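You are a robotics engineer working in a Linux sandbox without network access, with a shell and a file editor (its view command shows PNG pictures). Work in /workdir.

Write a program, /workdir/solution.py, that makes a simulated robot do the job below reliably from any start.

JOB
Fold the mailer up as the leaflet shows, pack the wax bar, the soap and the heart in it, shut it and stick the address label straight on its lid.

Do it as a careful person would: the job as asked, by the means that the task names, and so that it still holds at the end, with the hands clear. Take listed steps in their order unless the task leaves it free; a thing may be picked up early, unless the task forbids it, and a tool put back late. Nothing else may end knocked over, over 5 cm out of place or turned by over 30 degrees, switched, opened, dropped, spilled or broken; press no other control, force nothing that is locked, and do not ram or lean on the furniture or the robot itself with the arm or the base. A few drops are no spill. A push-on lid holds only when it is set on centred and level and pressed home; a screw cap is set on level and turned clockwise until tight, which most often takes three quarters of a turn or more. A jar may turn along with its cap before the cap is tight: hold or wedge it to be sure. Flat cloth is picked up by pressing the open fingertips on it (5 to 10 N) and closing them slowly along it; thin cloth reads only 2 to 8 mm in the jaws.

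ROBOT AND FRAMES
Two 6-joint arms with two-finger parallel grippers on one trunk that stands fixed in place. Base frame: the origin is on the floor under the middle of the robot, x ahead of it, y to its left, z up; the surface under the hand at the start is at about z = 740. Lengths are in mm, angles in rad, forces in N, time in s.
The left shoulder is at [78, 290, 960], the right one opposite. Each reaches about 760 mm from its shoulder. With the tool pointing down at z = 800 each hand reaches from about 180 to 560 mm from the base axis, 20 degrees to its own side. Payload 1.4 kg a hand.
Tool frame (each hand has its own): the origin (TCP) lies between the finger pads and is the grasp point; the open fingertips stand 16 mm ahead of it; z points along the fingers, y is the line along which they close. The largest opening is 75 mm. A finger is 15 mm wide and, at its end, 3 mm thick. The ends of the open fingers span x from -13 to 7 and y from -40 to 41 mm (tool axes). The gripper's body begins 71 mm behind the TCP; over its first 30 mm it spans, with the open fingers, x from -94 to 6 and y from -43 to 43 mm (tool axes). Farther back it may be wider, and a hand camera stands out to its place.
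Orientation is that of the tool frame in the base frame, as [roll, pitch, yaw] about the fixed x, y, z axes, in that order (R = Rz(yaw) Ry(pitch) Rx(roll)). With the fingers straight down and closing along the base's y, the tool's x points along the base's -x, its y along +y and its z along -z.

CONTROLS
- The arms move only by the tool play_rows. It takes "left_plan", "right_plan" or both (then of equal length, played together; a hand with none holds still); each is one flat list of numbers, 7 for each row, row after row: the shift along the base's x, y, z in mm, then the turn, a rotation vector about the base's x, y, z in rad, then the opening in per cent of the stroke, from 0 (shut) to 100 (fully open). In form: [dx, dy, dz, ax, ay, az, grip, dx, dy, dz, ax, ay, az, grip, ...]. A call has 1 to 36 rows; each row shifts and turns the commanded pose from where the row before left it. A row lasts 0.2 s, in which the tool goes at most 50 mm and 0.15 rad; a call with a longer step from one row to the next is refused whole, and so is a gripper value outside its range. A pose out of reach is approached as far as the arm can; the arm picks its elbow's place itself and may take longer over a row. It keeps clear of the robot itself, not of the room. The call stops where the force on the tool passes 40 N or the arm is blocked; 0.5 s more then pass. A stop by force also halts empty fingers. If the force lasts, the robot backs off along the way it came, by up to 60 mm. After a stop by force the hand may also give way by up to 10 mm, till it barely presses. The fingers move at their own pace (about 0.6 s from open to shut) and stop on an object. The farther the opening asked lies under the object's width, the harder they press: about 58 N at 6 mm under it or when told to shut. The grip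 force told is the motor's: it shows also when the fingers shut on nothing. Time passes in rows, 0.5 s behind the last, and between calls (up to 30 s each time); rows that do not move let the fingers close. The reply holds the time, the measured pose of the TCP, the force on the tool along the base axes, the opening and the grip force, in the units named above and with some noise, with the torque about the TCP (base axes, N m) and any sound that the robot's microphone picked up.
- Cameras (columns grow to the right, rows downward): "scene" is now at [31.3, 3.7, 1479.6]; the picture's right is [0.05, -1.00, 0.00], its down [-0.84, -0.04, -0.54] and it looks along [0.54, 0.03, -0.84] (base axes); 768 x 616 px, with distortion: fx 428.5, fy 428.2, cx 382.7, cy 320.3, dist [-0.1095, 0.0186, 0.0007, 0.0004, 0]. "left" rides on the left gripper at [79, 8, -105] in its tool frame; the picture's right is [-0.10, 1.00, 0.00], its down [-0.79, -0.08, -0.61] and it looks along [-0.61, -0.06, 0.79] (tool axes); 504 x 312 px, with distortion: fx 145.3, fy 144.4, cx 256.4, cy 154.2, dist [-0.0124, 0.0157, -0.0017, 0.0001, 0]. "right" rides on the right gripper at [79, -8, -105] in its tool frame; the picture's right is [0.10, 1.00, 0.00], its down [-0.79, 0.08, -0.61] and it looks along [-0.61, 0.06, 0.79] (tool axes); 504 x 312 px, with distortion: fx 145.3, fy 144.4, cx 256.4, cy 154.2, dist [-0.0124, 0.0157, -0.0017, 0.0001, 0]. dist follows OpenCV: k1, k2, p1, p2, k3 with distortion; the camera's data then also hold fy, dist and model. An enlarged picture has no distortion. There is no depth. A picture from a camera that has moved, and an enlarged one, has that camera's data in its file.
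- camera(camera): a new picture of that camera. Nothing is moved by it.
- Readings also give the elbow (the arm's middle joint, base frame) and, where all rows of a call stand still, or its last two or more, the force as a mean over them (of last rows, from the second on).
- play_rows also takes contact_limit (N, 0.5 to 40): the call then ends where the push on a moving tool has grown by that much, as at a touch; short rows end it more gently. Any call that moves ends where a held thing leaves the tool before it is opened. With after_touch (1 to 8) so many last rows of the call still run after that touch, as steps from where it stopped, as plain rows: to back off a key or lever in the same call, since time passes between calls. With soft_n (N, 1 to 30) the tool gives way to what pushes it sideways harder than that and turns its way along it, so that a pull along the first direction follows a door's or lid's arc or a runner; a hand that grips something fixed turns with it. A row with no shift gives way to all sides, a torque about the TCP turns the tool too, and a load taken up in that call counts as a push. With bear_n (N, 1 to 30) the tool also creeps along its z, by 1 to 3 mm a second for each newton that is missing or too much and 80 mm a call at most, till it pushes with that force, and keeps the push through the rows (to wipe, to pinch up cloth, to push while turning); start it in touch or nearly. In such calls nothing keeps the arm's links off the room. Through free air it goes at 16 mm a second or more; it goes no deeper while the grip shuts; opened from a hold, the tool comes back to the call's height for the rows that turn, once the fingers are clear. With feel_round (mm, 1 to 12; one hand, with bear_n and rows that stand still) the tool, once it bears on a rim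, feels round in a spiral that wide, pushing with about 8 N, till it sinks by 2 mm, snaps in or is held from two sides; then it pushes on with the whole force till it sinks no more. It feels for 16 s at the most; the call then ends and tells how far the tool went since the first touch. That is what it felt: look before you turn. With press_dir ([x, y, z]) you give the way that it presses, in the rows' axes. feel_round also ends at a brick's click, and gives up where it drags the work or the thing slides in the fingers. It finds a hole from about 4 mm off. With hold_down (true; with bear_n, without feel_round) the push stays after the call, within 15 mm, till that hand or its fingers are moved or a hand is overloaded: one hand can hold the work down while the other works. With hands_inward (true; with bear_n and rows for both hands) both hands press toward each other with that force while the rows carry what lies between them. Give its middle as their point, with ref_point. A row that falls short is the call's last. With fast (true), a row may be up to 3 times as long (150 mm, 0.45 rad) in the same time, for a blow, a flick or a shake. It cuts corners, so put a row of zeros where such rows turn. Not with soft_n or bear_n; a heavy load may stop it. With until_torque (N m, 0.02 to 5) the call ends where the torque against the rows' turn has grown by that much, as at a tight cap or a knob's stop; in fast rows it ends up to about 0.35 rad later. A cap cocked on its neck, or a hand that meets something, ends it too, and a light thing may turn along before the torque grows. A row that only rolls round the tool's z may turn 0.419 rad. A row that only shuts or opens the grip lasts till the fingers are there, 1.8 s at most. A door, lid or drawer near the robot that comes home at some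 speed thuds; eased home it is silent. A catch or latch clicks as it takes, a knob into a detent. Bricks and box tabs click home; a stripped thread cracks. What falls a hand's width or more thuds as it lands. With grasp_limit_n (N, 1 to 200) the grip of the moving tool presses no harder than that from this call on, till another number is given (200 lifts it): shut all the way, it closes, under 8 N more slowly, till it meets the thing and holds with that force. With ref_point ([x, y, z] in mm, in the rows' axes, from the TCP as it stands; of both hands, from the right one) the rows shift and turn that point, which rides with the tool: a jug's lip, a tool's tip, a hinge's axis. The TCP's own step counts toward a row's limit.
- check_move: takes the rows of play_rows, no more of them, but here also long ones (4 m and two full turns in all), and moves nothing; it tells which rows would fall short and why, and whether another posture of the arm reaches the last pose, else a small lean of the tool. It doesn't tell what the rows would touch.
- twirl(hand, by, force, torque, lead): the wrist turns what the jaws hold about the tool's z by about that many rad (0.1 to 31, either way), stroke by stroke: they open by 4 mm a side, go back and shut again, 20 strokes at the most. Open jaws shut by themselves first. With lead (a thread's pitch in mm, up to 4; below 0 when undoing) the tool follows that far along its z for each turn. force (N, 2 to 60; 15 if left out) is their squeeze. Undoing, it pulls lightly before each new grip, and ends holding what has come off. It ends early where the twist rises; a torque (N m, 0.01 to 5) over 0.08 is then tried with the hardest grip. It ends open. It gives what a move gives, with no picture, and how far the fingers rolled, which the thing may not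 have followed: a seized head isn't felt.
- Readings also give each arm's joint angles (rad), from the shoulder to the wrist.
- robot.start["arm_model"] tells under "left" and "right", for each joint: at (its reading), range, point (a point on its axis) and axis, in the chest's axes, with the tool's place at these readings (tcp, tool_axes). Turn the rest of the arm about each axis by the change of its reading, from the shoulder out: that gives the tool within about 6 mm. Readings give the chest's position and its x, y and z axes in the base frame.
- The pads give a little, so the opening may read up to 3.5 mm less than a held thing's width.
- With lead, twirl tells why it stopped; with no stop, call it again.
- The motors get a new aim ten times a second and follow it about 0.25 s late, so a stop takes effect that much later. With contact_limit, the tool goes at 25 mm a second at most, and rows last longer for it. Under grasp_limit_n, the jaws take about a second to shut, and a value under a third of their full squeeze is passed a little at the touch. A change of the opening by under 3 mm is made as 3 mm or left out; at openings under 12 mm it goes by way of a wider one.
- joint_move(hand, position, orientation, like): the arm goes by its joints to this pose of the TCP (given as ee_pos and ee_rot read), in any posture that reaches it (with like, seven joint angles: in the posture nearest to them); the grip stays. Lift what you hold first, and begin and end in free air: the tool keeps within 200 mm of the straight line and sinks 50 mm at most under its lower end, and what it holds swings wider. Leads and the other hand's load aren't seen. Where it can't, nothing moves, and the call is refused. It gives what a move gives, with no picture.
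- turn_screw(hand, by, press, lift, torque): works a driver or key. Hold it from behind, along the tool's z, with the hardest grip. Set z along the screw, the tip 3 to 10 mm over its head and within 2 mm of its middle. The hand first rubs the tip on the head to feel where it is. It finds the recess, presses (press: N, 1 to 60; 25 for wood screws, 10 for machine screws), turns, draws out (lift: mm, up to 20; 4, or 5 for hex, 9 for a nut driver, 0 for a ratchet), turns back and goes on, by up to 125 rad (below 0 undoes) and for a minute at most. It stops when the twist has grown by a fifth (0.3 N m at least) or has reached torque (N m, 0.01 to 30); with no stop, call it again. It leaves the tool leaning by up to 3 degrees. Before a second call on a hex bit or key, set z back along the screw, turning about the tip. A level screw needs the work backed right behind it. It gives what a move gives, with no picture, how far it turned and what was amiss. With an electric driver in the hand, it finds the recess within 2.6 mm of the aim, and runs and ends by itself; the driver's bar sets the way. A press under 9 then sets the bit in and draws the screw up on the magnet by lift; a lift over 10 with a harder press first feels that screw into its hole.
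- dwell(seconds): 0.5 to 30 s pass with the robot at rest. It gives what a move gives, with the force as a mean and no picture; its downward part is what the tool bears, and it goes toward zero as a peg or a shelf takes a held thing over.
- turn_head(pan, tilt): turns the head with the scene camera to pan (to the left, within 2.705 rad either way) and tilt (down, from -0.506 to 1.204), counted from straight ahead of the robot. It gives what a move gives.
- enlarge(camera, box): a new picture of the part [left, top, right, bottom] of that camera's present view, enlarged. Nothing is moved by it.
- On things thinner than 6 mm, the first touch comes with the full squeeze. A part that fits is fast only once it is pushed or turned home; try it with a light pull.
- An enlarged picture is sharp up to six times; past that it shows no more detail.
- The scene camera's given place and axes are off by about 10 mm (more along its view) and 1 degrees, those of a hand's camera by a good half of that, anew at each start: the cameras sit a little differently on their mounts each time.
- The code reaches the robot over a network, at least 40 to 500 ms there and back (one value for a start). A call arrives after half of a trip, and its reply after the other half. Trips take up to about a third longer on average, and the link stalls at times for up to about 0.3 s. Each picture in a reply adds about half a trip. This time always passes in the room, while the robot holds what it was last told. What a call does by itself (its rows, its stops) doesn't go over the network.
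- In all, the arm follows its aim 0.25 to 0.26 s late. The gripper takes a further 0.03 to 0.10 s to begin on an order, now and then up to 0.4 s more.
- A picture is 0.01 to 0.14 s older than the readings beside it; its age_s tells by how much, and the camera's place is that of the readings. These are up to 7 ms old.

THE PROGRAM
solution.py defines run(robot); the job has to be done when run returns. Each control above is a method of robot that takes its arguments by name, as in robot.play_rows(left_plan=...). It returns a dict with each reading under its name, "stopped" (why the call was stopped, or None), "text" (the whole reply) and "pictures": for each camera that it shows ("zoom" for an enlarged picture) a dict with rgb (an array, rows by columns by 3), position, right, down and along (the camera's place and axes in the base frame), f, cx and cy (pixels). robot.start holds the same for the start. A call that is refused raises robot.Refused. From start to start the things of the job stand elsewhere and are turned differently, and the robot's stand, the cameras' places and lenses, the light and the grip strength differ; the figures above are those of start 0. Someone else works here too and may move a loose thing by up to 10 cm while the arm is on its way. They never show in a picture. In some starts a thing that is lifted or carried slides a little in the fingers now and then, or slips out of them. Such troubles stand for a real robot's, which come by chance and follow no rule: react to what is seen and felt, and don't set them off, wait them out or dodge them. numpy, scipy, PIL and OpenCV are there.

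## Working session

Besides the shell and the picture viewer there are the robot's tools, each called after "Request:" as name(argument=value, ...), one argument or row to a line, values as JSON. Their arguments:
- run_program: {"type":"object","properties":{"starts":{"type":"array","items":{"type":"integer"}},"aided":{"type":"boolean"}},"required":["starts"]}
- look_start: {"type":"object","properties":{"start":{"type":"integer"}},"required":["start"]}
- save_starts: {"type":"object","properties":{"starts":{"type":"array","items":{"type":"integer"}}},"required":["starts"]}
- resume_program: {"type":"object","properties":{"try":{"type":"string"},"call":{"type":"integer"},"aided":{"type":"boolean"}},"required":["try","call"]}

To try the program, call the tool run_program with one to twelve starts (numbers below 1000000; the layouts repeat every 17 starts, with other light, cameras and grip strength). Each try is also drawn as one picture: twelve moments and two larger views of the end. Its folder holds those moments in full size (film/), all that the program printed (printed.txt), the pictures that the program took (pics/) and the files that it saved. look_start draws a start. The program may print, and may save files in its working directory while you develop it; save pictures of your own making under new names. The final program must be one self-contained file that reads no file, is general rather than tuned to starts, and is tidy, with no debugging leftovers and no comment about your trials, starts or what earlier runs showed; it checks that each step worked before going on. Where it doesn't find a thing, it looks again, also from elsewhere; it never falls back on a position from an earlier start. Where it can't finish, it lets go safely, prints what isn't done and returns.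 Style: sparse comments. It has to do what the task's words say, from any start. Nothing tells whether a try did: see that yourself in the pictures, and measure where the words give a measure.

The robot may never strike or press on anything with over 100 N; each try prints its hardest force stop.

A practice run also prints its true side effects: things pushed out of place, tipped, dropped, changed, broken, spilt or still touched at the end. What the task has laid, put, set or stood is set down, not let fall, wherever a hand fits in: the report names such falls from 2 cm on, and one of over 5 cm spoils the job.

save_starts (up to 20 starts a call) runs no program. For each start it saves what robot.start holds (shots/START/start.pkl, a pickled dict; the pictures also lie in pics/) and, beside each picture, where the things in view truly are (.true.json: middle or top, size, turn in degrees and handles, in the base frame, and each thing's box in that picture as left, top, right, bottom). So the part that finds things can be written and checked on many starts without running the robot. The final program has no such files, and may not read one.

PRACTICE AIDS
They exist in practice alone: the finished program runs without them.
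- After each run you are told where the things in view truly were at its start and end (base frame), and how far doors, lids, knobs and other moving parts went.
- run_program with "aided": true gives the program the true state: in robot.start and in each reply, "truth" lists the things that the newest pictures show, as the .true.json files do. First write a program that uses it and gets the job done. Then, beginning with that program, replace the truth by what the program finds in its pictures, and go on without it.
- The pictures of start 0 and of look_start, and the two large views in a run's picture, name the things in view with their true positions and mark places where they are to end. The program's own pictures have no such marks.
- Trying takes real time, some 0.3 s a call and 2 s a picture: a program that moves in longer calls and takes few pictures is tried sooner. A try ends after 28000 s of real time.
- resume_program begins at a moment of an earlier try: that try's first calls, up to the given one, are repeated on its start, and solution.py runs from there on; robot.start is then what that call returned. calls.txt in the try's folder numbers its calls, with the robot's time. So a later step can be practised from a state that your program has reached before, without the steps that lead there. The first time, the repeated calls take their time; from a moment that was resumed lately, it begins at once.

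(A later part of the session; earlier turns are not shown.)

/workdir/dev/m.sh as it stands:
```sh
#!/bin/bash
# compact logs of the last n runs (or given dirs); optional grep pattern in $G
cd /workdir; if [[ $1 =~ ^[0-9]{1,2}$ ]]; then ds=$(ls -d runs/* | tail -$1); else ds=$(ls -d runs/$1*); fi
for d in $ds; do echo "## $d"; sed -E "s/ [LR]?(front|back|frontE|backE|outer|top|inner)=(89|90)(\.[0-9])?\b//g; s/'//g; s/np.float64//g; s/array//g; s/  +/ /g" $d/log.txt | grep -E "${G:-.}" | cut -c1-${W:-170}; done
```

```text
truly, at the end (base frame, mm): mailer middle [415.0, 43.0, 741.0], turned -60.0 degrees; mailer inside top [418.0, 45.0, 743.0], turned -60.0 degrees; heart middle [422.0, 47.0, 751.0], turned 118.0 degrees; address label middle [430.0, 28.0, 804.0], turned -60.0 degrees; label feeder middle [546.0, -436.0, 777.0], turned -53.0 degrees; mailer left wall top middle [367.0, 125.0, 804.0], turned to 91.3 degrees (shut 90.0, open 0.0); mailer left outer wall middle [365.0, 128.0, 773.0], turned to 89.6 degrees (shut 90.0, open 0.0); mailer left back ear middle [395.0, 142.0, 771.0], turned to 89.5 degrees (shut 90.0, open 0.0); mailer left inner wall middle [369.0, 122.0, 773.0], turned to 88.1 degrees (shut 90.0, open 0.0); mailer left lid wing middle [371.0, 119.0, 779.0], turned to 89.1 degrees (shut 90.0, open 0.0); mailer left front ear middle [338.0, 109.0, 772.0], turned to 89.5 degrees (shut 90.0, open 0.0)
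truly, parts that move: mailer right front ear turns from 90 (shut) to 0 (open) degrees: -0 at the start, -0 to 161 on the way, 89.5 at the end; mailer right outer wall turns from 90 (shut) to 0 (open) degrees: -0 at the start, -0 to 90.4 on the way, 89.6 at the end; mailer right wall top turns from 90 (shut) to 0 (open) degrees: 0 at the start, 0 to 99.5 on the way, 90.6 at the end; mailer right inner wall turns from 90 (shut) to 0 (open) degrees: 0 at the start, 0 to 104.4 on the way, 88.7 at the end; mailer front wall turns from 90 (shut) to 0 (open) degrees: 0 at the start, 0 to 132.3 on the way, 89.2 at the end; mailer right back ear turns from 90 (shut) to 0 (open) degrees: 0 at the start, -55.5 to 154.3 on the way, 89.5 at the end; mailer back wall turns from 90 (shut) to 0 (open) degrees: -0 at the start, -0 to 154.2 on the way, 91.2 at the end; mailer left front ear turns from 90 (shut) to 0 (open) degrees: -0 at the start, -0 to 166.6 on the way, 89.5 at the end

start 55: the program ran to its end; ended at 1167 s after 540 calls; force stops 0; side effects: none; picture: runs/082_start55/film.png
truly, at the start (base frame, mm): mailer middle [386.0, -65.0, 741.0], turned -15.0 degrees; wax bar middle [228.0, 449.0, 748.0], turned -87.0 degrees; mailer inside top [387.0, -61.0, 743.0], turned -15.0 degrees; soap middle [506.0, 306.0, 748.0], turned 0.0 degrees; heart middle [272.0, 282.0, 748.0], turned 176.0 degrees; address label middle [385.0, -379.0, 815.0], turned -63.0 degrees; mailer left outer wall middle [261.0, -33.0, 741.0], turned to -0.0 degrees (shut 90.0, open 0.0); mailer left wall top middle [227.0, -24.0, 741.0], turned to 0.0 degrees (shut 90.0, open 0.0); mailer left front ear middle [247.0, -121.0, 741.0], turned to -0.0 degrees (shut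 90.0, open 0.0); mailer left inner wall middle [194.0, -15.0, 741.0], turned to 0.0 degrees (shut 90.0, open 0.0); mailer left back ear middle [291.0, 51.0, 741.0], turned to 0.0 degrees (shut 90.0, open 0.0); mailer tuck flap middle [453.0, 191.0, 741.0], turned to -0.0 degrees (shut 90.0, open 0.0); mailer front wall middle [364.0, -153.0, 741.0], turned to 0.0 degrees (shut 90.0, open 0.0); mailer left lid wing middle [325.0, 137.0, 741.0], turned to 0.0 degrees (shut 90.0, open 0.0); mailer back wall middle [409.0, 23.0, 741.0], turned to -0.0 degrees (shut 90.0, open 0.0); mailer lid middle [431.0, 108.0, 741.0], turned to -0.0 degrees (shut 90.0, open 0.0)
truly, at the end (base frame, mm): mailer middle [429.0, 52.0, 741.0], turned -60.0 degrees; mailer inside top [433.0, 54.0, 743.0], turned -60.0 degrees; soap middle [455.0, 9.0, 751.0], turned 32.0 degrees; address label middle [445.0, 36.0, 804.0], turned -60.0 degrees; label feeder middle [422.0, -361.0, 777.0], turned -63.0 degrees; mailer left wall top middle [382.0, 135.0, 804.0], turned to 91.9 degrees (shut 90.0, open 0.0); mailer left outer wall middle [381.0, 138.0, 773.0], turned to 89.6 degrees (shut 90.0, open 0.0); mailer left inner wall middle [384.0, 132.0, 773.0], turned to 87.5 degrees (shut 90.0, open 0.0); mailer left lid wing middle [387.0, 129.0, 779.0], turned to 89.0 degrees (shut 90.0, open 0.0); mailer left front ear middle [354.0, 119.0, 772.0], turned to 89.5 degrees (shut 90.0, open 0.0)
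truly, parts that move: mailer left outer wall turns from 90 (shut) to 0 (open) degrees: -0 at the start, -0 to 90.6 on the way, 89.6 at the end; mailer left wall top turns from 90 (shut) to 0 (open) degrees: 0 at the start, 0 to 98 on the way, 91.9 at the end; mailer left front ear turns from 90 (shut) to 0 (open) degrees: -0 at the start, -0 to 165.5 on the way, 89.5 at the end; mailer left inner wall turns from 90 (shut) to 0 (open) degrees: 0 at the start, 0 to 106.4 on the way, 87.5 at the end; mailer left back ear turns from 90 (shut) to 0 (open) degrees: 0 at the start, -39.2 to 157.3 on the way, 89.5 at the end; mailer tuck flap turns from 90 (shut) to 0 (open) degrees: -0 at the start, -1.5 to 115.5 on the way, 88.4 at the end; mailer front wall turns from 90 (shut) to 0 (open) degrees: 0 at the start, 0 to 132.9 on the way, 89.3 at the end; mailer left lid wing turns from 90 (shut) to 0 (open) degrees: 0 at the start, -0.4 to 151.3 on the way, 89 at the end

start 56: the program ran to its end; ended at 577 s after 262 calls; force stops 0; side effects: none; picture: runs/082_start56/film.png
truly, at the start (base frame, mm): mailer middle [488.0, -163.0, 741.0], turned -131.0 degrees; wax bar middle [506.0, 145.0, 748.0], turned 171.0 degrees; mailer inside top [491.0, -166.0, 743.0], turned -131.0 degrees; soap middle [401.0, 175.0, 748.0], turned 46.0 degrees; heart middle [485.0, 307.0, 748.0], turned 180.0 degrees; address label middle [353.0, -499.0, 815.0], turned -85.0 degrees; mailer right front ear middle [341.0, -196.0, 741.0], turned to -0.0 degrees (shut 90.0, open 0.0); mailer right outer wall middle [403.0, -261.0, 741.0], turned to -0.0 degrees (shut 90.0, open 0.0); mailer right wall top middle [380.0, -287.0, 741.0], turned to 0.0 degrees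 (shut 90.0, open 0.0); mailer right inner wall middle [357.0, -313.0, 741.0], turned to 0.0 degrees (shut 90.0, open 0.0); mailer front wall middle [420.0, -104.0, 741.0], turned to 0.0 degrees (shut 90.0, open 0.0); mailer right back ear middle [476.0, -313.0, 741.0], turned to 0.0 degrees (shut 90.0, open 0.0); mailer back wall middle [556.0, -222.0, 741.0], turned to -0.0 degrees (shut 90.0, open 0.0); mailer left front ear middle [500.0, -13.0, 741.0], turned to -0.0 degrees (shut 90.0, open 0.0); mailer right lid wing middle [552.0, -364.0, 741.0], turned to 0.0 degrees (shut 90.0, open 0.0); label feeder middle [394.0, -495.0, 777.0], turned -85.0 degrees
truly, at the end (base frame, mm): mailer middle [437.0, 56.0, 741.0], turned -25.0 degrees; wax bar middle [469.0, 465.0, 748.0], turned -159.0 degrees; mailer inside top [438.0, 60.0, 743.0], turned -25.0 degrees; soap middle [564.0, 375.0, 748.0], turned 10.0 degrees; heart middle [569.0, 468.0, 748.0], turned 105.0 degrees; address label middle [353.0, -499.0, 815.0], turned -85.0 degrees; label feeder middle [394.0, -495.0, 777.0], turned -85.0 degrees; mailer left lid wing middle [368.0, 171.0, 861.0], turned to 0.0 degrees (shut 90.0, open 0.0); mailer left back ear middle [356.0, 169.0, 771.0], turned to -12.7 degrees (shut 90.0, open 0.0); mailer left inner wall middle [256.0, 139.0, 742.0], turned to -0.0 degrees (shut 90.0, open 0.0); mailer tuck flap middle [474.0, 137.0, 945.0], turned to -0.5 degrees (shut 90.0, open 0.0); mailer left wall top middle [287.0, 125.0, 742.0], turned to 0.2 degrees (shut 90.0, open 0.0); mailer lid middle [468.0, 125.0, 861.0], turned to -0.2 degrees (shut 90.0, open 0.0); mailer left outer wall middle [319.0, 110.0, 742.0], turned to 0.3 degrees (shut 90.0, open 0.0)
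truly, parts that move: mailer right front ear turns from 90 (shut) to 0 (open) degrees: -0 at the start, -0 to 0.1 on the way, 0.1 at the end; mailer right outer wall turns from 90 (shut) to 0 (open) degrees: -0 at the start, -0 to 0.5 on the way, 0.2 at the end; mailer right wall top turns from 90 (shut) to 0 (open) degrees: 0 at the start, 0 to 0.2 on the way, 0.2 at the end; mailer right inner wall turns from 90 (shut) to 0 (open) degrees: 0 at the start, 0 to 0.1 on the way, 0.1 at the end; mailer front wall turns from 90 (shut) to 0 (open) degrees: 0 at the start, 0 to 85.7 on the way, 32.9 at the end; mailer right back ear turns from 90 (shut) to 0 (open) degrees: 0 at the start, -17.5 to 0 on the way, -12.7 at the end; mailer back wall turns from 90 (shut) to 0 (open) degrees: -0 at the start, -0 to 149.6 on the way, 82 at the end; mailer left front ear turns from 90 (shut) to 0 (open) degrees: -0 at the start, -0 to 0.1 on the way, 0.1 at the end
Trouble: the front wall doesn't stay up
Trouble: the front wall doesn't stay up
Trouble: the front wall doesn't stay up
Trouble: the front wall doesn't stay up

start 57: the program ran to its end; ended at 1746 s after 697 calls; force stops 0; side effects: none; picture: runs/082_start57/film.png
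truly, at the start (base frame, mm): mailer middle [511.0, -165.0, 741.0], turned -28.0 degrees; wax bar middle [430.0, 254.0, 748.0], turned -119.0 degrees; mailer inside top [512.0, -161.0, 743.0], turned -28.0 degrees; soap middle [452.0, 426.0, 748.0], turned 150.0 degrees; heart middle [585.0, 244.0, 748.0], turned 115.0 degrees; address label middle [503.0, -386.0, 815.0], turned -93.0 degrees; mailer left front ear middle [362.0, -187.0, 741.0], turned to -0.0 degrees (shut 90.0, open 0.0); mailer left outer wall middle [396.0, -104.0, 741.0], turned to -0.0 degrees (shut 90.0, open 0.0); mailer left wall top middle [365.0, -88.0, 741.0], turned to 0.0 degrees (shut 90.0, open 0.0); mailer left inner wall middle [334.0, -72.0, 741.0], turned to 0.0 degrees (shut 90.0, open 0.0); mailer front wall middle [469.0, -245.0, 741.0], turned to 0.0 degrees (shut 90.0, open 0.0); mailer left back ear middle [445.0, -29.0, 741.0], turned to 0.0 degrees (shut 90.0, open 0.0); mailer back wall middle [553.0, -84.0, 741.0], turned to -0.0 degrees (shut 90.0, open 0.0); mailer right front ear middle [576.0, -300.0, 741.0], turned to -0.0 degrees (shut 90.0, open 0.0); mailer left lid wing middle [497.0, 46.0, 741.0], turned to 0.0 degrees (shut 90.0, open 0.0); label feeder middle [544.0, -389.0, 777.0], turned -93.0 degrees
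truly, at the end (base frame, mm): mailer middle [427.0, 42.0, 741.0], turned -63.0 degrees; mailer inside top [430.0, 43.0, 743.0], turned -63.0 degrees; heart middle [431.0, 47.0, 751.0], turned 114.0 degrees; address label middle [437.0, 26.0, 804.0], turned -63.0 degrees; label feeder middle [544.0, -389.0, 777.0], turned -93.0 degrees; mailer left wall top middle [383.0, 126.0, 804.0], turned to 90.7 degrees (shut 90.0, open 0.0); mailer left outer wall middle [381.0, 129.0, 773.0], turned to 89.6 degrees (shut 90.0, open 0.0); mailer left back ear middle [411.0, 141.0, 771.0], turned to 89.5 degrees (shut 90.0, open 0.0); mailer left inner wall middle [384.0, 123.0, 773.0], turned to 88.7 degrees (shut 90.0, open 0.0); mailer left lid wing middle [387.0, 119.0, 779.0], turned to 90.2 degrees (shut 90.0, open 0.0); mailer left front ear middle [353.0, 111.0, 772.0], turned to 89.5 degrees (shut 90.0, open 0.0)
truly, parts that move: mailer left front ear turns from 90 (shut) to 0 (open) degrees: -0 at the start, -5.8 to 162.7 on the way, 89.5 at the end; mailer left outer wall turns from 90 (shut) to 0 (open) degrees: -0 at the start, -0.1 to 90.6 on the way, 89.6 at the end; mailer left wall top turns from 90 (shut) to 0 (open) degrees: 0 at the start, 0 to 91.8 on the way, 90.7 at the end; mailer left inner wall turns from 90 (shut) to 0 (open) degrees: 0 at the start, 0 to 112.2 on the way, 88.7 at the end; mailer front wall turns from 90 (shut) to 0 (open) degrees: 0 at the start, 0 to 137.6 on the way, 89.2 at the end; mailer left back ear turns from 90 (shut) to 0 (open) degrees: 0 at the start, -21 to 162.5 on the way, 89.5 at the end; mailer back wall turns from 90 (shut) to 0 (open) degrees: -0 at the start, -0 to 144.2 on the way, 91.1 at the end; mailer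 right front ear turns from 90 (shut) to 0 (open) degrees: -0 at the start, -5.8 to 160 on the way, 89.5 at the end
Trouble: the finger doesn't get under the lid
Trouble: the finger doesn't get under the lid
Trouble: the finger doesn't get under the lid
Trouble: the front wall doesn't stay up

start 58: the program ran to its end; ended at 1332 s after 550 calls; force stops 0; side effects: none; picture: runs/082_start58/film.png
truly, at the start (base frame, mm): mailer middle [342.0, -128.0, 741.0], turned -85.0 degrees; wax bar middle [244.0, 293.0, 748.0], turned -137.0 degrees; mailer inside top [346.0, -127.0, 743.0], turned -85.0 degrees; soap middle [425.0, 130.0, 748.0], turned -104.0 degrees; heart middle [386.0, 315.0, 748.0], turned 47.0 degrees; address label middle [440.0, -376.0, 815.0], turned -116.0 degrees; mailer left inner wall middle [327.0, 71.0, 741.0], turned to 0.0 degrees (shut 90.0, open 0.0); mailer right outer wall middle [353.0, -257.0, 741.0], turned to -0.0 degrees (shut 90.0, open 0.0); mailer left wall top middle [329.0, 37.0, 741.0], turned to 0.0 degrees (shut 90.0, open 0.0); mailer right wall top middle [355.0, -292.0, 741.0], turned to 0.0 degrees (shut 90.0, open 0.0); mailer right front ear middle [263.0, -255.0, 741.0], turned to -0.0 degrees (shut 90.0, open 0.0); mailer right back ear middle [441.0, -241.0, 741.0], turned to 0.0 degrees (shut 90.0, open 0.0); mailer front wall middle [252.0, -135.0, 741.0], turned to 0.0 degrees (shut 90.0, open 0.0); mailer back wall middle [433.0, -120.0, 741.0], turned to -0.0 degrees (shut 90.0, open 0.0); mailer left outer wall middle [332.0, 2.0, 741.0], turned to -0.0 degrees (shut 90.0, open 0.0); mailer right inner wall middle [358.0, -326.0, 741.0], turned to 0.0 degrees (shut 90.0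, open 0.0)
truly, at the end (base frame, mm): mailer middle [426.0, 36.0, 741.0], turned -61.0 degrees; mailer inside top [430.0, 38.0, 743.0], turned -61.0 degrees; soap middle [451.0, -12.0, 751.0], turned 27.0 degrees; address label middle [440.0, 20.0, 804.0], turned -62.0 degrees; label feeder middle [477.0, -394.0, 777.0], turned -116.0 degrees; mailer left wall top middle [381.0, 120.0, 804.0], turned to 91.8 degrees (shut 90.0, open 0.0); mailer left outer wall middle [379.0, 123.0, 773.0], turned to 89.6 degrees (shut 90.0, open 0.0); mailer left back ear middle [409.0, 135.0, 771.0], turned to 89.5 degrees (shut 90.0, open 0.0); mailer left inner wall middle [382.0, 116.0, 773.0], turned to 87.6 degrees (shut 90.0, open 0.0); mailer left lid wing middle [385.0, 113.0, 779.0], turned to 89.2 degrees (shut 90.0, open 0.0); mailer left front ear middle [352.0, 104.0, 772.0], turned to 89.5 degrees (shut 90.0, open 0.0)
truly, parts that move: mailer left inner wall turns from 90 (shut) to 0 (open) degrees: 0 at the start, 0 to 101.4 on the way, 87.6 at the end; mailer right outer wall turns from 90 (shut) to 0 (open) degrees: -0 at the start, -0 to 90.4 on the way, 89.6 at the end; mailer left wall top turns from 90 (shut) to 0 (open) degrees: 0 at the start, -0.1 to 92.2 on the way, 91.8 at the end; mailer right wall top turns from 90 (shut) to 0 (open) degrees: 0 at the start, 0 to 99.5 on the way, 91.5 at the end; mailer right front ear turns from 90 (shut) to 0 (open) degrees: -0 at the start, -3.8 to 162.3 on the way, 89.5 at the end; mailer right back ear turns from 90 (shut) to 0 (open) degrees: 0 at the start, -47.9 to 156.4 on the way, 89.5 at the end; mailer front wall turns from 90 (shut) to 0 (open) degrees: 0 at the start, 0 to 136.5 on the way, 89.2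 at the end; mailer back wall turns from 90 (shut) to 0 (open) degrees: -0 at the start, -0 to 152 on the way, 91.2 at the end

start 59: the program ran to its end; ended at 1152 s after 555 calls; force stops 0; side effects: none; picture: runs/082_start59/film.png
truly, at the start (base frame, mm): mailer middle [425.0, 112.0, 741.0], turned 169.0 degrees; wax bar middle [229.0, 258.0, 748.0], turned 154.0 degrees; mailer inside top [424.0, 108.0, 743.0], turned 169.0 degrees; soap middle [326.0, 401.0, 748.0], turned 155.0 degrees; heart middle [485.0, 354.0, 748.0], turned 171.0 degrees; address label middle [312.0, -362.0, 815.0], turned -90.0 degrees; mailer right lid wing middle [282.0, -44.0, 741.0], turned to 0.0 degrees (shut 90.0, open 0.0); mailer right back ear middle [289.0, 47.0, 741.0], turned to 0.0 degrees (shut 90.0, open 0.0); mailer lid middle [391.0, -64.0, 741.0], turned to -0.0 degrees (shut 90.0, open 0.0); mailer back wall middle [408.0, 23.0, 741.0], turned to -0.0 degrees (shut 90.0, open 0.0); mailer right outer wall middle [298.0, 137.0, 741.0], turned to -0.0 degrees (shut 90.0, open 0.0); mailer right wall top middle [263.0, 143.0, 741.0], turned to 0.0 degrees (shut 90.0, open 0.0); mailer tuck flap middle [375.0, -148.0, 741.0], turned to -0.0 degrees (shut 90.0, open 0.0); mailer right inner wall middle [230.0, 150.0, 741.0], turned to 0.0 degrees (shut 90.0, open 0.0); mailer right front ear middle [323.0, 222.0, 741.0], turned to -0.0 degrees (shut 90.0, open 0.0); mailer left lid wing middle [499.0, -86.0, 741.0], turned to 0.0 degrees (shut 90.0, open 0.0)
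truly, at the end (base frame, mm): mailer middle [422.0, 47.0, 741.0], turned -60.0 degrees; mailer inside top [425.0, 49.0, 743.0], turned -60.0 degrees; heart middle [431.0, 55.0, 751.0], turned 115.0 degrees; address label middle [435.0, 30.0, 804.0], turned -61.0 degrees; label feeder middle [353.0, -361.0, 777.0], turned -90.0 degrees; mailer left wall top middle [375.0, 130.0, 804.0], turned to 90.9 degrees (shut 90.0, open 0.0); mailer left outer wall middle [373.0, 133.0, 773.0], turned to 89.6 degrees (shut 90.0, open 0.0); mailer left back ear middle [403.0, 146.0, 771.0], turned to 89.5 degrees (shut 90.0, open 0.0); mailer left inner wall middle [377.0, 127.0, 773.0], turned to 88.5 degrees (shut 90.0, open 0.0); mailer left lid wing middle [379.0, 124.0, 779.0], turned to 89.1 degrees (shut 90.0, open 0.0); mailer left front ear middle [346.0, 114.0, 772.0], turned to 89.5 degrees (shut 90.0, open 0.0)
truly, parts that move: mailer right lid wing turns from 90 (shut) to 0 (open) degrees: 0 at the start, 0 to 148.7 on the way, 89 at the end; mailer right back ear turns from 90 (shut) to 0 (open) degrees: 0 at the start, -24.6 to 157.4 on the way, 89.5 at the end; mailer lid turns from 90 (shut) to 0 (open) degrees: -0 at the start, -7.5 to 91.2 on the way, 91.2 at the end; mailer back wall turns from 90 (shut) to 0 (open) degrees: -0 at the start, -0 to 152.9 on the way, 91.1 at the end; mailer right outer wall turns from 90 (shut) to 0 (open) degrees: -0 at the start, -0 to 90.4 on the way, 89.6 at the end; mailer right wall top turns from 90 (shut) to 0 (open) degrees: 0 at the start, -0.1 to 99.6 on the way, 91.9 at the end; mailer tuck flap turns from 90 (shut) to 0 (open) degrees: -0 at the start, -0.8 to 119.4 on the way, 88.4 at the end; mailer right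 inner wall turns from 90 (shut) to 0 (open) degrees: 0 at the start, 0 to 102.8 on the way, 87.5 at the end

start 60: the program ran to its end; ended at 1209 s after 546 calls; force stops 0; side effects: none; picture: runs/082_start60/film.png
truly, at the start (base frame, mm): mailer middle [396.0, -49.0, 741.0], turned -78.0 degrees; wax bar middle [411.0, 388.0, 748.0], turned -70.0 degrees; mailer inside top [400.0, -48.0, 743.0], turned -78.0 degrees; soap middle [561.0, 380.0, 748.0], turned -51.0 degrees; heart middle [442.0, 232.0, 748.0], turned -10.0 degrees; address label middle [577.0, -362.0, 815.0], turned -81.0 degrees; mailer front wall middle [307.0, -67.0, 741.0], turned to 0.0 degrees (shut 90.0, open 0.0); mailer left front ear middle [283.0, 51.0, 741.0], turned to -0.0 degrees (shut 90.0, open 0.0); mailer right front ear middle [334.0, -186.0, 741.0], turned to -0.0 degrees (shut 90.0, open 0.0); mailer left outer wall middle [368.0, 79.0, 741.0], turned to -0.0 degrees (shut 90.0, open 0.0); mailer right outer wall middle [423.0, -176.0, 741.0], turned to -0.0 degrees (shut 90.0, open 0.0); mailer left inner wall middle [354.0, 146.0, 741.0], turned to 0.0 degrees (shut 90.0, open 0.0); mailer left wall top middle [361.0, 113.0, 741.0], turned to 0.0 degrees (shut 90.0, open 0.0); mailer back wall middle [484.0, -30.0, 741.0], turned to -0.0 degrees (shut 90.0, open 0.0); mailer right wall top middle [430.0, -210.0, 741.0], turned to 0.0 degrees (shut 90.0, open 0.0); mailer left back ear middle [458.0, 89.0, 741.0], turned to 0.0 degrees (shut 90.0, open 0.0)
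truly, at the end (base frame, mm): mailer middle [429.0, 44.0, 741.0], turned -60.0 degrees; mailer inside top [433.0, 46.0, 743.0], turned -60.0 degrees; soap middle [450.0, -9.0, 751.0], turned 26.0 degrees; heart middle [439.0, 49.0, 751.0], turned 117.0 degrees; address label middle [441.0, 30.0, 804.0], turned -61.0 degrees; mailer left wall top middle [382.0, 127.0, 804.0], turned to 90.9 degrees (shut 90.0, open 0.0); mailer left outer wall middle [381.0, 130.0, 773.0], turned to 89.6 degrees (shut 90.0, open 0.0); mailer left back ear middle [410.0, 143.0, 771.0], turned to 89.5 degrees (shut 90.0, open 0.0); mailer left inner wall middle [384.0, 124.0, 773.0], turned to 88.5 degrees (shut 90.0, open 0.0); mailer left lid wing middle [387.0, 120.0, 779.0], turned to 89.1 degrees (shut 90.0, open 0.0); mailer left front ear middle [353.0, 111.0, 772.0], turned to 89.5 degrees (shut 90.0, open 0.0); label feeder middle [617.0, -355.0, 777.0], turned -81.0 degrees
truly, parts that move: mailer front wall turns from 90 (shut) to 0 (open) degrees: 0 at the start, 0 to 133 on the way, 89.2 at the end; mailer left front ear turns from 90 (shut) to 0 (open) degrees: -0 at the start, -0 to 164.2 on the way, 89.5 at the end; mailer right front ear turns from 90 (shut) to 0 (open) degrees: -0 at the start, -0 to 161.9 on the way, 89.5 at the end; mailer left outer wall turns from 90 (shut) to 0 (open) degrees: -0 at the start, -0 to 90.6 on the way, 89.6 at the end; mailer right outer wall turns from 90 (shut) to 0 (open) degrees: -0 at the start, -0 to 90.5 on the way, 89.6 at the end; mailer left inner wall turns from 90 (shut) to 0 (open) degrees: 0 at the start, 0 to 107.9 on the way, 88.5 at the end; mailer left wall top turns from 90 (shut) to 0 (open) degrees: 0 at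 the start, -0.1 to 95.3 on the way, 90.9 at the end; mailer back wall turns from 90 (shut) to 0 (open) degrees: -0 at the start, -0 to 149.6 on the way, 91.2 at the end

start 61: the program ran to its end; ended at 1286 s after 573 calls; force stops 0; side effects: none; picture: runs/082_start61/film.png
truly, at the start (base frame, mm): mailer middle [456.0, -146.0, 741.0], turned 42.0 degrees; wax bar middle [503.0, 406.0, 748.0], turned -159.0 degrees; mailer inside top [453.0, -143.0, 743.0], turned 42.0 degrees; soap middle [525.0, 119.0, 748.0], turned -34.0 degrees; heart middle [564.0, 238.0, 748.0], turned -161.0 degrees; address label middle [437.0, -408.0, 815.0], turned -79.0 degrees; label feeder middle [477.0, -400.0, 777.0], turned -79.0 degrees; mailer left inner wall middle [307.0, -279.0, 741.0], turned to 0.0 degrees (shut 90.0, open 0.0); mailer left front ear middle [425.0, -293.0, 741.0], turned to -0.0 degrees (shut 90.0, open 0.0); mailer left wall top middle [333.0, -256.0, 741.0], turned to 0.0 degrees (shut 90.0, open 0.0); mailer left outer wall middle [359.0, -233.0, 741.0], turned to -0.0 degrees (shut 90.0, open 0.0); mailer left back ear middle [306.0, -160.0, 741.0], turned to 0.0 degrees (shut 90.0, open 0.0); mailer front wall middle [516.0, -213.0, 741.0], turned to 0.0 degrees (shut 90.0, open 0.0)
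truly, at the end (base frame, mm): mailer middle [338.0, 24.0, 741.0], turned -52.0 degrees; wax bar middle [303.0, 80.0, 751.0], turned -142.0 degrees; mailer inside top [342.0, 26.0, 743.0], turned -52.0 degrees; soap middle [394.0, -10.0, 751.0], turned 38.0 degrees; heart middle [349.0, 44.0, 751.0], turned -58.0 degrees; address label middle [437.0, -408.0, 815.0], turned -79.0 degrees; label feeder middle [477.0, -400.0, 777.0], turned -79.0 degrees; mailer left lid wing middle [298.0, 120.0, 857.0], turned to 55.1 degrees (shut 90.0, open 0.0); mailer left wall top middle [253.0, 133.0, 793.0], turned to 46.3 degrees (shut 90.0, open 0.0); mailer left inner wall middle [272.0, 109.0, 802.0], turned to 73.2 degrees (shut 90.0, open 0.0); mailer left outer wall middle [266.0, 117.0, 766.0], turned to 50.2 degrees (shut 90.0, open 0.0); mailer left back ear middle [307.0, 118.0, 772.0], turned to 92.2 degrees (shut 90.0, open 0.0); mailer left front ear middle [256.0, 76.0, 772.0], turned to 96.7 degrees (shut 90.0, open 0.0); mailer right front ear middle [371.0, -71.0, 772.0], turned to 89.5 degrees (shut 90.0, open 0.0)
truly, parts that move: mailer left inner wall turns from 90 (shut) to 0 (open) degrees: 0 at the start, 0 to 110.9 on the way, 73.2 at the end; mailer left front ear turns from 90 (shut) to 0 (open) degrees: -0 at the start, -5.3 to 167.2 on the way, 96.7 at the end; mailer left wall top turns from 90 (shut) to 0 (open) degrees: 0 at the start, 0 to 94.2 on the way, 46.3 at the end; mailer left outer wall turns from 90 (shut) to 0 (open) degrees: -0 at the start, -0 to 90.6 on the way, 50.2 at the end; mailer left back ear turns from 90 (shut) to 0 (open) degrees: 0 at the start, -51 to 158.7 on the way, 92.2 at the end; mailer front wall turns from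 90 (shut) to 0 (open) degrees: 0 at the start, 0 to 137.4 on the way, 90.2 at the end; mailer left lid wing turns from 90 (shut) to 0 (open) degrees: 0 at the start, -0.3 to 150.6 on the way, 55.1 at the end; mailer back wall turns from 90 (shut) to 0 (open) degrees: -0 at the start, -0 to 152.9 on the way, 89.8 at the end
Trouble: the lid doesn't stay shut
Trouble: the lid doesn't stay shut
Trouble: the lid doesn't stay shut
Trouble: the lid has sprung back half way

start 62: the program ran to its end; ended at 1250 s after 537 calls; force stops 0; side effects: none; picture: runs/082_start62/film.png
truly, at the start (base frame, mm): mailer middle [442.0, -164.0, 741.0], turned -46.0 degrees; wax bar middle [390.0, 103.0, 748.0], turned -86.0 degrees; mailer inside top [445.0, -162.0, 743.0], turned -46.0 degrees; soap middle [401.0, 226.0, 748.0], turned -3.0 degrees; heart middle [596.0, 194.0, 748.0], turned 133.0 degrees; address label middle [353.0, -448.0, 815.0], turned -78.0 degrees; mailer front wall middle [377.0, -227.0, 741.0], turned to 0.0 degrees (shut 90.0, open 0.0); mailer left front ear middle [294.0, -138.0, 741.0], turned to -0.0 degrees (shut 90.0, open 0.0); mailer left outer wall middle [352.0, -70.0, 741.0], turned to -0.0 degrees (shut 90.0, open 0.0); mailer right front ear middle [461.0, -314.0, 741.0], turned to -0.0 degrees (shut 90.0, open 0.0); mailer left wall top middle [328.0, -45.0, 741.0], turned to 0.0 degrees (shut 90.0, open 0.0); mailer left inner wall middle [304.0, -20.0, 741.0], turned to 0.0 degrees (shut 90.0, open 0.0); mailer right outer wall middle [532.0, -258.0, 741.0], turned to -0.0 degrees (shut 90.0, open 0.0); label feeder middle [393.0, -439.0, 777.0], turned -78.0 degrees; mailer back wall middle [508.0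, -102.0, 741.0], turned to -0.0 degrees (shut 90.0, open 0.0); mailer left back ear middle [423.0, -15.0, 741.0], turned to 0.0 degrees (shut 90.0, open 0.0)
truly, at the end (base frame, mm): mailer middle [425.0, 42.0, 741.0], turned -62.0 degrees; mailer inside top [429.0, 44.0, 743.0], turned -62.0 degrees; heart middle [435.0, 45.0, 751.0], turned 122.0 degrees; address label middle [439.0, 29.0, 804.0], turned -63.0 degrees; label feeder middle [393.0, -439.0, 777.0], turned -78.0 degrees; mailer left wall top middle [381.0, 127.0, 804.0], turned to 91.3 degrees (shut 90.0, open 0.0); mailer left outer wall middle [379.0, 130.0, 773.0], turned to 89.6 degrees (shut 90.0, open 0.0); mailer left back ear middle [409.0, 141.0, 771.0], turned to 89.5 degrees (shut 90.0, open 0.0); mailer left inner wall middle [383.0, 123.0, 773.0], turned to 88.0 degrees (shut 90.0, open 0.0); mailer left lid wing middle [385.0, 120.0, 779.0], turned to 89.7 degrees (shut 90.0, open 0.0); mailer left front ear middle [351.0, 111.0, 772.0], turned to 89.5 degrees (shut 90.0, open 0.0)
truly, parts that move: mailer front wall turns from 90 (shut) to 0 (open) degrees: 0 at the start, 0 to 136.1 on the way, 89.3 at the end; mailer left front ear turns from 90 (shut) to 0 (open) degrees: -0 at the start, -3.1 to 166.3 on the way, 89.5 at the end; mailer left outer wall turns from 90 (shut) to 0 (open) degrees: -0 at the start, -0 to 90.6 on the way, 89.6 at the end; mailer right front ear turns from 90 (shut) to 0 (open) degrees: -0 at the start, -3.1 to 163.4 on the way, 89.5 at the end; mailer left wall top turns from 90 (shut) to 0 (open) degrees: 0 at the start, 0 to 98.9 on the way, 91.3 at the end; mailer left inner wall turns from 90 (shut) to 0 (open) degrees: 0 at the start, 0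 to 108.2 on the way, 88 at the end; mailer right outer wall turns from 90 (shut) to 0 (open) degrees: -0 at the start, -0 to 90.5 on the way, 89.6 at the end; mailer back wall turns from 90 (shut) to 0 (open) degrees: -0 at the start, -0 to 150.5 on the way, 91.1 at the end
```

```bash
cd /workdir; G='.' W=200 dev/m.sh 082_start56 | sed -n '/==== 1/,$p' | head -70
```

```text
==== 1 raising the back wall
plan [473.8 -169.5 -132.0] -> [446.9 -96.9 -132.0] [-105. -75.] [120. -75.]
87 stroke L[449.8 62.1 745. ] e[-0.1 -0.4 2.3] f[-0.4 1.9 -5. ] g0.0 R[ 298.4 -102.9 741.8] e[-1. 1.9 -0.9] f[-0.6 1.3 -3.1] g0.0
plan [448.8 -94.6 -129.9] -> [390.6 50.8 -129.9] [-105. -30.] [135. 15.]
92 stroke L[418.7 209.3 740.9] e[ 8.6 -3.6 -1.8] f[-1.9 2.9 -2.2] g0.0 R[290.8 -2.1 741.7] e[ 0.2 -2.1 -1. ] f[-0.9 2.3 -3.8] g0.0
plan [399.6 4.8 -127.1] -> [389.1 48.9 -127.1] [-105. -75.] [105. 165.]
97 stroke L[384.8 196.2 743.2] e[-3.2 -0.7 0.5] f[-0.4 2.4 -4.1] g0.0 R[ 448.3 -114.8 741.7] e[-4.7 0.6 -1. ] f[-0.3 1.9 -3.7] g0.0
plan [386.5 53.7 -126.4] -> [392.3 -11.8 -45.5] [-150. 60.] [120. -45.]
102 stroke L[281.7 59.2 742.6] e[-0.4 -1.2 -0.1] f[-0.7 -1.9 -3.5] g0.0 R[524. -94.1 742.5] e[-3.6 -0.6 -0.2] f[ 2.4 2. -4.9] g0.0
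plan [396.7 4.2 -63.1] -> [427.4 -28.0 0.0] [-45. 210.] [ -30. -105.]
107 stroke L[300.6 143.6 739.8] e[-7.9 2.3 -2.9] f[-1. -0.8 -1.7] g0.0 R[ 467.6 -132.7 742.8] e[ 2.5 -0.2 0.1] f[ 1.8 0.3 -4. ] g0.0
plan [430.0 -21.0 -25.7] -> [427.4 -28.0 0.0] [-60. 210.] [ 0. -105.]
112 stroke L[323. 166.9 742.4] e[-4.6 0.3 -0.3] f[-1.5 -0.5 -3.6] g0.0 R[ 451.1 -131.8 742.2] e[ 4.5 -0.6 -0.5] f[ 1.6 0.4 -3.6] g0.0
plan [441.2 -22.3 -7.2] -> [390.0 -10.0 -0.0] [-30. 210.] [ 30. -105.]
117 stroke L[322.4 205.9 742.8] e[-4.5 2.3 0.1] f[-1.8 -0. -4.2] g0.0 R[ 396.6 -110.7 741.3] e[-7.1 -2.9 -1.4] f[-1.4 1.1 -3.8] g0.0
129 under L[-27.1 260. 76.4] e[ 2.9 5. -3.6] f[-0.3 -1.7 0.4] g0.0
look 0.93 [388.8 -4.6 -2.1] back=12.1 lid=13.8 tuck=3.2 tuck flap=4 lid=12 back=14 @=(399, 1, 742, -1, 0)
134 over L[-29.6 6.6 32.5] e[ 0.4 -12.4 10.3] f[ 0.6 -4.6 -13.9] g0.0
look 0.97 [388.8 -5.3 -2.2] back=85.5 LbackE=-17.3 RbackE=-18.0 tuck flap=0 lid=0 LbackE=-18 @=(399, 0, 741, -1, 0)
CHECKPOINT 1 call 139 t 291.1 cpu 17
==== 2 raising the front wall
look 0.94 [388.8 -5.4 -2.2] back=85.5 LbackE=-17.3 RbackE=-18.0 back=85 RbackE=-18
go right 6 0.0
go left 7 0.0
look 0.78 [430.0 55.7 -24.0] front=19.2 back=81.0 LbackE=-17.3 RbackE=-18.0 front=20 back=80 LbackE=-13 @=(439, 62, 741, -23, 0)
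164 over L[-33.6 4.1 0.9] e[-3.6 -0.7 -1.1] f[ -0.5 0.2 -22. ] g15.4 R[-35.6 -37.9 12.9] e[ -0.6 -10.8 -18.9] f[-0.6 2.4 -1.7] g0.0
go left 14 0.0
look 0.85 [429.9 56.7 -24.2] front=29.5 back=80.9 LbackE=-17.3 RbackE=-18.0 @=(439, 63, 741, -23, 0)
RETRY the front wall doesnt stay up
look 0.85 [429.8 56.7 -24.2] front=29.5 back=80.9 LbackE=-17.3 RbackE=-18.0 
look 0.85 [429.8 56.7 -24.2] front=29.5 back=80.9 LbackE=-17.3 RbackE=-18.0 RbackE=-13
go right 6 0.0
go left 7 0.0
look 0.93 [427.1 51.3 -25.9] front=33.9 back=81.2 LbackE=-17.3 RbackE=-18.0 front=34 @=(436, 58, 741, -25, 0)
195 over L[-32.8 8.2 1.1] e[-3.5 -0.8 -0.9] f[ -0.7 0.3 -22.1] g15.7 R[-33.4 -37.3 14.2] e[ 1.6 -10.1 -17.6] f[-1. 2.5 -1.5] g0.0
go left 14 0.0
look 0.84 [426.9 51.1 -25.9] front=31.7 back=81.2 LbackE=-17.3 RbackE=-18.0 @=(437, 58, 741, -25, 0)
RETRY the front wall doesnt stay up
look 0.84 [426.9 51.1 -25.8] front=31.7 back=81.2 LbackE=-17.3 RbackE=-18.0 
look 0.84 [426.9 51.1 -25.8] front=31.7 back=81.2 LbackE=-17.3 RbackE=-18.0 
go right 6 0.0
go left 7 0.0
look 0.93 [425.7 49.4 -25.8] front=36.7 back=82.0 LbackE=-17.3 RbackE=-18.0 front=37 back=82 @=(435, 56, 741, -25, 0)
226 over L[-33.6 9.7 1.2] e[-4.6 -1.7 -0.8] f[ -0.5 0.2 -22.4] g16.3 R[-33.7 -38.2 13.8] e[ 1.3 -11. -18. ] f[-0.9 3. -2.1] g0.0
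go left 14 0.0
look 0.85 [425.6 49.2 -25.7] front=32.5 back=82.0 LbackE=-17.3 RbackE=-18.0 
RETRY the front wall doesnt stay up
look 0.85 [425.6 49.2 -25.7] front=32.5 back=82.0 LbackE=-17.3 RbackE=-18.0 
look 0.85 [425.6 49.3 -25.7] front=32.5 back=82.0 LbackE=-17.3 RbackE=-18.0 
go right 6 0.0
go left 7 0.0
look 0.92 [427.3 49.7 -25.6] front=36.2 back=82.0 LbackE=-17.3 RbackE=-18.0 @=(437, 56, 741, -25, 0)
257 over L[-33.9 9.1 1.2] e[-3.7 -1.3 -0.8] f[ -0.8 0.2 -22. ] g15.7 R[-34.1 -38. 14.2] e[ 0.9 -10.9 -17.6] f[-0.9 3.2 -1.9] g0.0
go left 14 0.0
look 0.84 [427.1 49.5 -25.6] front=32.8 back=81.9 LbackE=-17.3 RbackE=-18.0 
RETRY the front wall doesnt stay up
FAILED Traceback (most recent call last):
 File "solution.py", line 2207, in drive
 log(====,i,name); carry_out(b,*step); checkpoint(str(i),[b],robot)
 ~~~~~~~~~^^^^^^^^^
 File "solution.py", line 2083, in carry_out
 raise Failed("it failed again and again")
<run_path>.Failed: it failed again and again
```

```bash
cd /workdir; G='.' W=200 dev/m.sh 082_start57 | sed -n '/==== 1/,/==== 3/p' | head -70; grep calibrated runs/082_start5[67]/log.txt
```

```text
==== 1 raising the back wall
plan [506.0 -159.1 -27.0] -> [411.6 -22.8 -27.0] [-60. 165.] [-60. -90.]
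85 stroke L[396. 208.5 746.2] e[ 3.4 -1.4 3.5] f[-1.4 1.8 -5.6] g0.0 R[280.7 -17.1 744.9] e[3.8 0.3 2.2] f[-1.7 2.1 -5.1] g0.0
plan [407.1 -13.5 -27.0] -> [433.4 -28.0 -0.0] [-30. 210.] [ -15. -105.]
90 stroke L[379. 167.8 746.8] e[ 5.6 -0.9 4.1] f[-2.1 -1.3 -6.1] g0.0 R[ 441.9 -136.6 745.9] e[-9.5 0.3 3.2] f[ 3.7 0. -6.7] g0.0
plan [423.7 -27.9 -6.9] -> [390.0 -10.0 -0.0] [-30. 210.] [ 30. -105.]
95 stroke L[347. 202.6 746.7] e[12.3 -3.4 4. ] f[-2.5 0.4 -6.6] g0.0 R[ 414.6 -107.4 746.3] e[ 3.7 -1.9 3.6] f[-1.8 2.2 -5.4] g0.0
107 under L[-32.3 255.8 80.5] e[-2.3 0.8 0.5] f[ 2.4 -2.1 -0.9] g0.0
look 0.99 [392.6 -8.5 -0.8] back=0.2 lid=-0.3 tuck=-1.2 @=(399, -12, 741, -2, 0)
go left 2 0.0
114 under L[-31.7 256.1 78.9] e[-1.7 1.1 -1.1] f[ 1.8 -1.4 -0.5] g0.0
look 0.99 [392.7 -8.6 -0.8] back=0.4 lid=-0.8 tuck=0.3 
go left 2 0.0
121 under L[-31.2 254.8 79.8] e[-1.2 -0.2 -0.2] f[ 0.7 -0.3 -0.1] g0.0
look 0.99 [392.7 -8.6 -0.8] back=0.4 lid=-0.8 tuck=0.2 
RETRY the finger doesnt get under the lid
look 0.98 [392.6 -9.1 -0.8] back=0.4 lid=-0.8 tuck=0.2 @=(399, -13, 742, -2, 0)
look 0.98 [392.6 -9.2 -0.8] 
139 under L[-30.2 255. 79.5] e[-0.2 -0. -0.5] f[-0.3 0.2 0.1] g0.0
look 0.99 [392.7 -9.1 -0.8] back=0.4 lid=-0.5 tuck=-1.1 @=(399, -13, 741, -2, 0)
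go left 2 0.0
146 under L[-30.4 254.9 80.9] e[-0.4 -0.1 0.9] f[ 1.6 -0.8 -0.2] g0.0
look 0.99 [392.7 -9.1 -0.8] back=0.3 lid=-0.5 tuck=-1.1 
go left 2 0.0
153 under L[-30.6 256.5 80. ] e[-0.6 1.5 0. ] f[ 2.6 -1.9 -0.8] g0.0
look 0.99 [392.8 -9.2 -0.8] back=0.3 lid=-0.4 tuck=-1.1 
RETRY the finger doesnt get under the lid
look 0.98 [392.6 -9.9 -0.7] back=0.3 lid=-0.4 tuck=-1.1 @=(399, -14, 742, -2, 0)
look 0.98 [392.6 -10.0 -0.7] 
171 under L[-30.7 256.2 82.2] e[-0.7 1.2 2.2] f[ 3.1 -2.7 -1.1] g0.0
look 0.99 [392.7 -9.9 -0.7] back=0.3 lid=-0.4 tuck=-1.3 @=(399, -13, 741, -2, 0)
go left 2 0.0
178 under L[-29.5 256. 82.8] e[0.5 1. 2.8] f[ 3.2 -2.4 -1. ] g0.0
look 0.99 [392.8 -9.9 -0.8] back=0.4 lid=-0.7 tuck=0.1 
go left 2 0.0
185 under L[-29.7 256.2 83.1] e[0.3 1.2 3.1] f[ 3.7 -2.9 -1.1] g0.0
look 0.99 [392.8 -9.9 -0.8] back=0.4 lid=-0.8 tuck=0.1 
RETRY the finger doesnt get under the lid
look 0.98 [392.4 -10.8 -0.7] back=0.4 lid=-0.8 tuck=0.1 @=(399, -14, 742, -2, 0)
look 0.98 [392.4 -10.9 -0.7] 
203 under L[-30.3 256.3 82.9] e[-0.3 1.3 2.9] f[ 4. -3.1 -1.3] g0.0
look 0.99 [392.5 -10.8 -0.8] back=0.4 lid=-0.6 tuck=-0.2 @=(399, -14, 741, -2, 0)
go left 2 0.0
210 under L[-30.2 255.7 83.3] e[-0.2 0.7 3.3] f[ 4. -2.9 -1.3] g0.0
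look 0.99 [392.5 -10.9 -0.8] back=0.3 tuck=-1.0 
go left 2 0.0
217 under L[-23.6 264.3 79.5] e[ 6.4 9.3 -0.5] f[ 5.1 -6.1 -1.7] g0.0
look 0.93 [392.7 -11.2 -0.9] back=10.9 lid=13.8 tuck=3.4 tuck flap=4 lid=11 back=12 @=(399, -15, 742, -2, 0)
222 over L[-27.2 22.8 28.3] e[ 2.8 6.5 12.5] f[ 0.3 -5.5 -17.2] g0.0
look 0.95 [392.2 -11.2 -0.9] back=83.1 LbackE=-7.7 RbackE=-7.6 tuck flap=1 lid=1 LbackE=-8 @=(399, -15, 741, -2, 0)
CHECKPOINT 1 call 227 t 549.7 cpu 27
==== 2 raising the front wall
look 0.95 [392.3 -11.2 -0.9] back=83.1 LbackE=-7.7 RbackE=-7.6 back=82 RbackE=-8
go right 6 0.0
go left 7 0.0
look 0.89 [420.6 60.0 -32.0] front=6.7 back=80.3 LbackE=-7.7 RbackE=-7.6 front=8 back=79 LbackE=-5 @=(427, 56, 741, -33, 0)
252 over L[-32.5 8.6 3.7] e[-12.5 6.8 1.7] f[ 1.8 -0.7 -26.6] g15.2 R[-38.7 -52.5 0.7] e[ -3.7 -25.4 -31.1] f[ 0.3 7. -0.7] g0.0
go left 14 0.0
go right 1 0.0
look 0.92 [419.4 72.8 -35.9] front=37.9 back=78.6 LbackE=-7.7 RbackE=-7.6 @=(427, 69, 741, -37, 0)
RETRY the front wall doesnt stay up
look 0.93 [419.3 72.8 -35.9] front=37.9 back=78.6 LbackE=-7.7 RbackE=-7.6 
look 0.93 [419.4 72.8 -35.9] front=37.9 back=78.6 LbackE=-7.7 RbackE=-7.6 front=38
go right 6 0.0
go left 7 0.0
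look 0.95 [413.5 60.5 -34.0] front=37.5 back=79.0 LbackE=-7.7 RbackE=-7.6 @=(420, 57, 741, -35, 0)
283 over L[-18.6 2.6 4.2] e[-4.7 -2.1 2.2] f[ 0.7 0.3 -24.7] g15.5 R[-36.7 -30.5 28.7] e[-1.7 -3.4 -3.1] f[ 0.1 7.2 -5.4] g0.0
go left 11 0.0
go right 1 0.0
look 0.94 [413.2 60.9 -34.0] front=79.6 back=79.1 LbackE=-7.7 RbackE=-7.6 
runs/082_start56/log.txt:calibrated left [1.9 1.4 1.4 0.7 1.1 0.9 1.  1. ] True
runs/082_start56/log.txt:calibrated right [1.7 1.2 1.6 1.5 1.4 1.5 1.8 0.6] True
runs/082_start57/log.txt:calibrated left [3.  1.1 1.4 1.8 1.5 1.2 1.2 1.1] True
runs/082_start57/log.txt:calibrated right [0.8 1.1 1.  0.8 0.8 1.3 1.4 0.5 0.9] True
```

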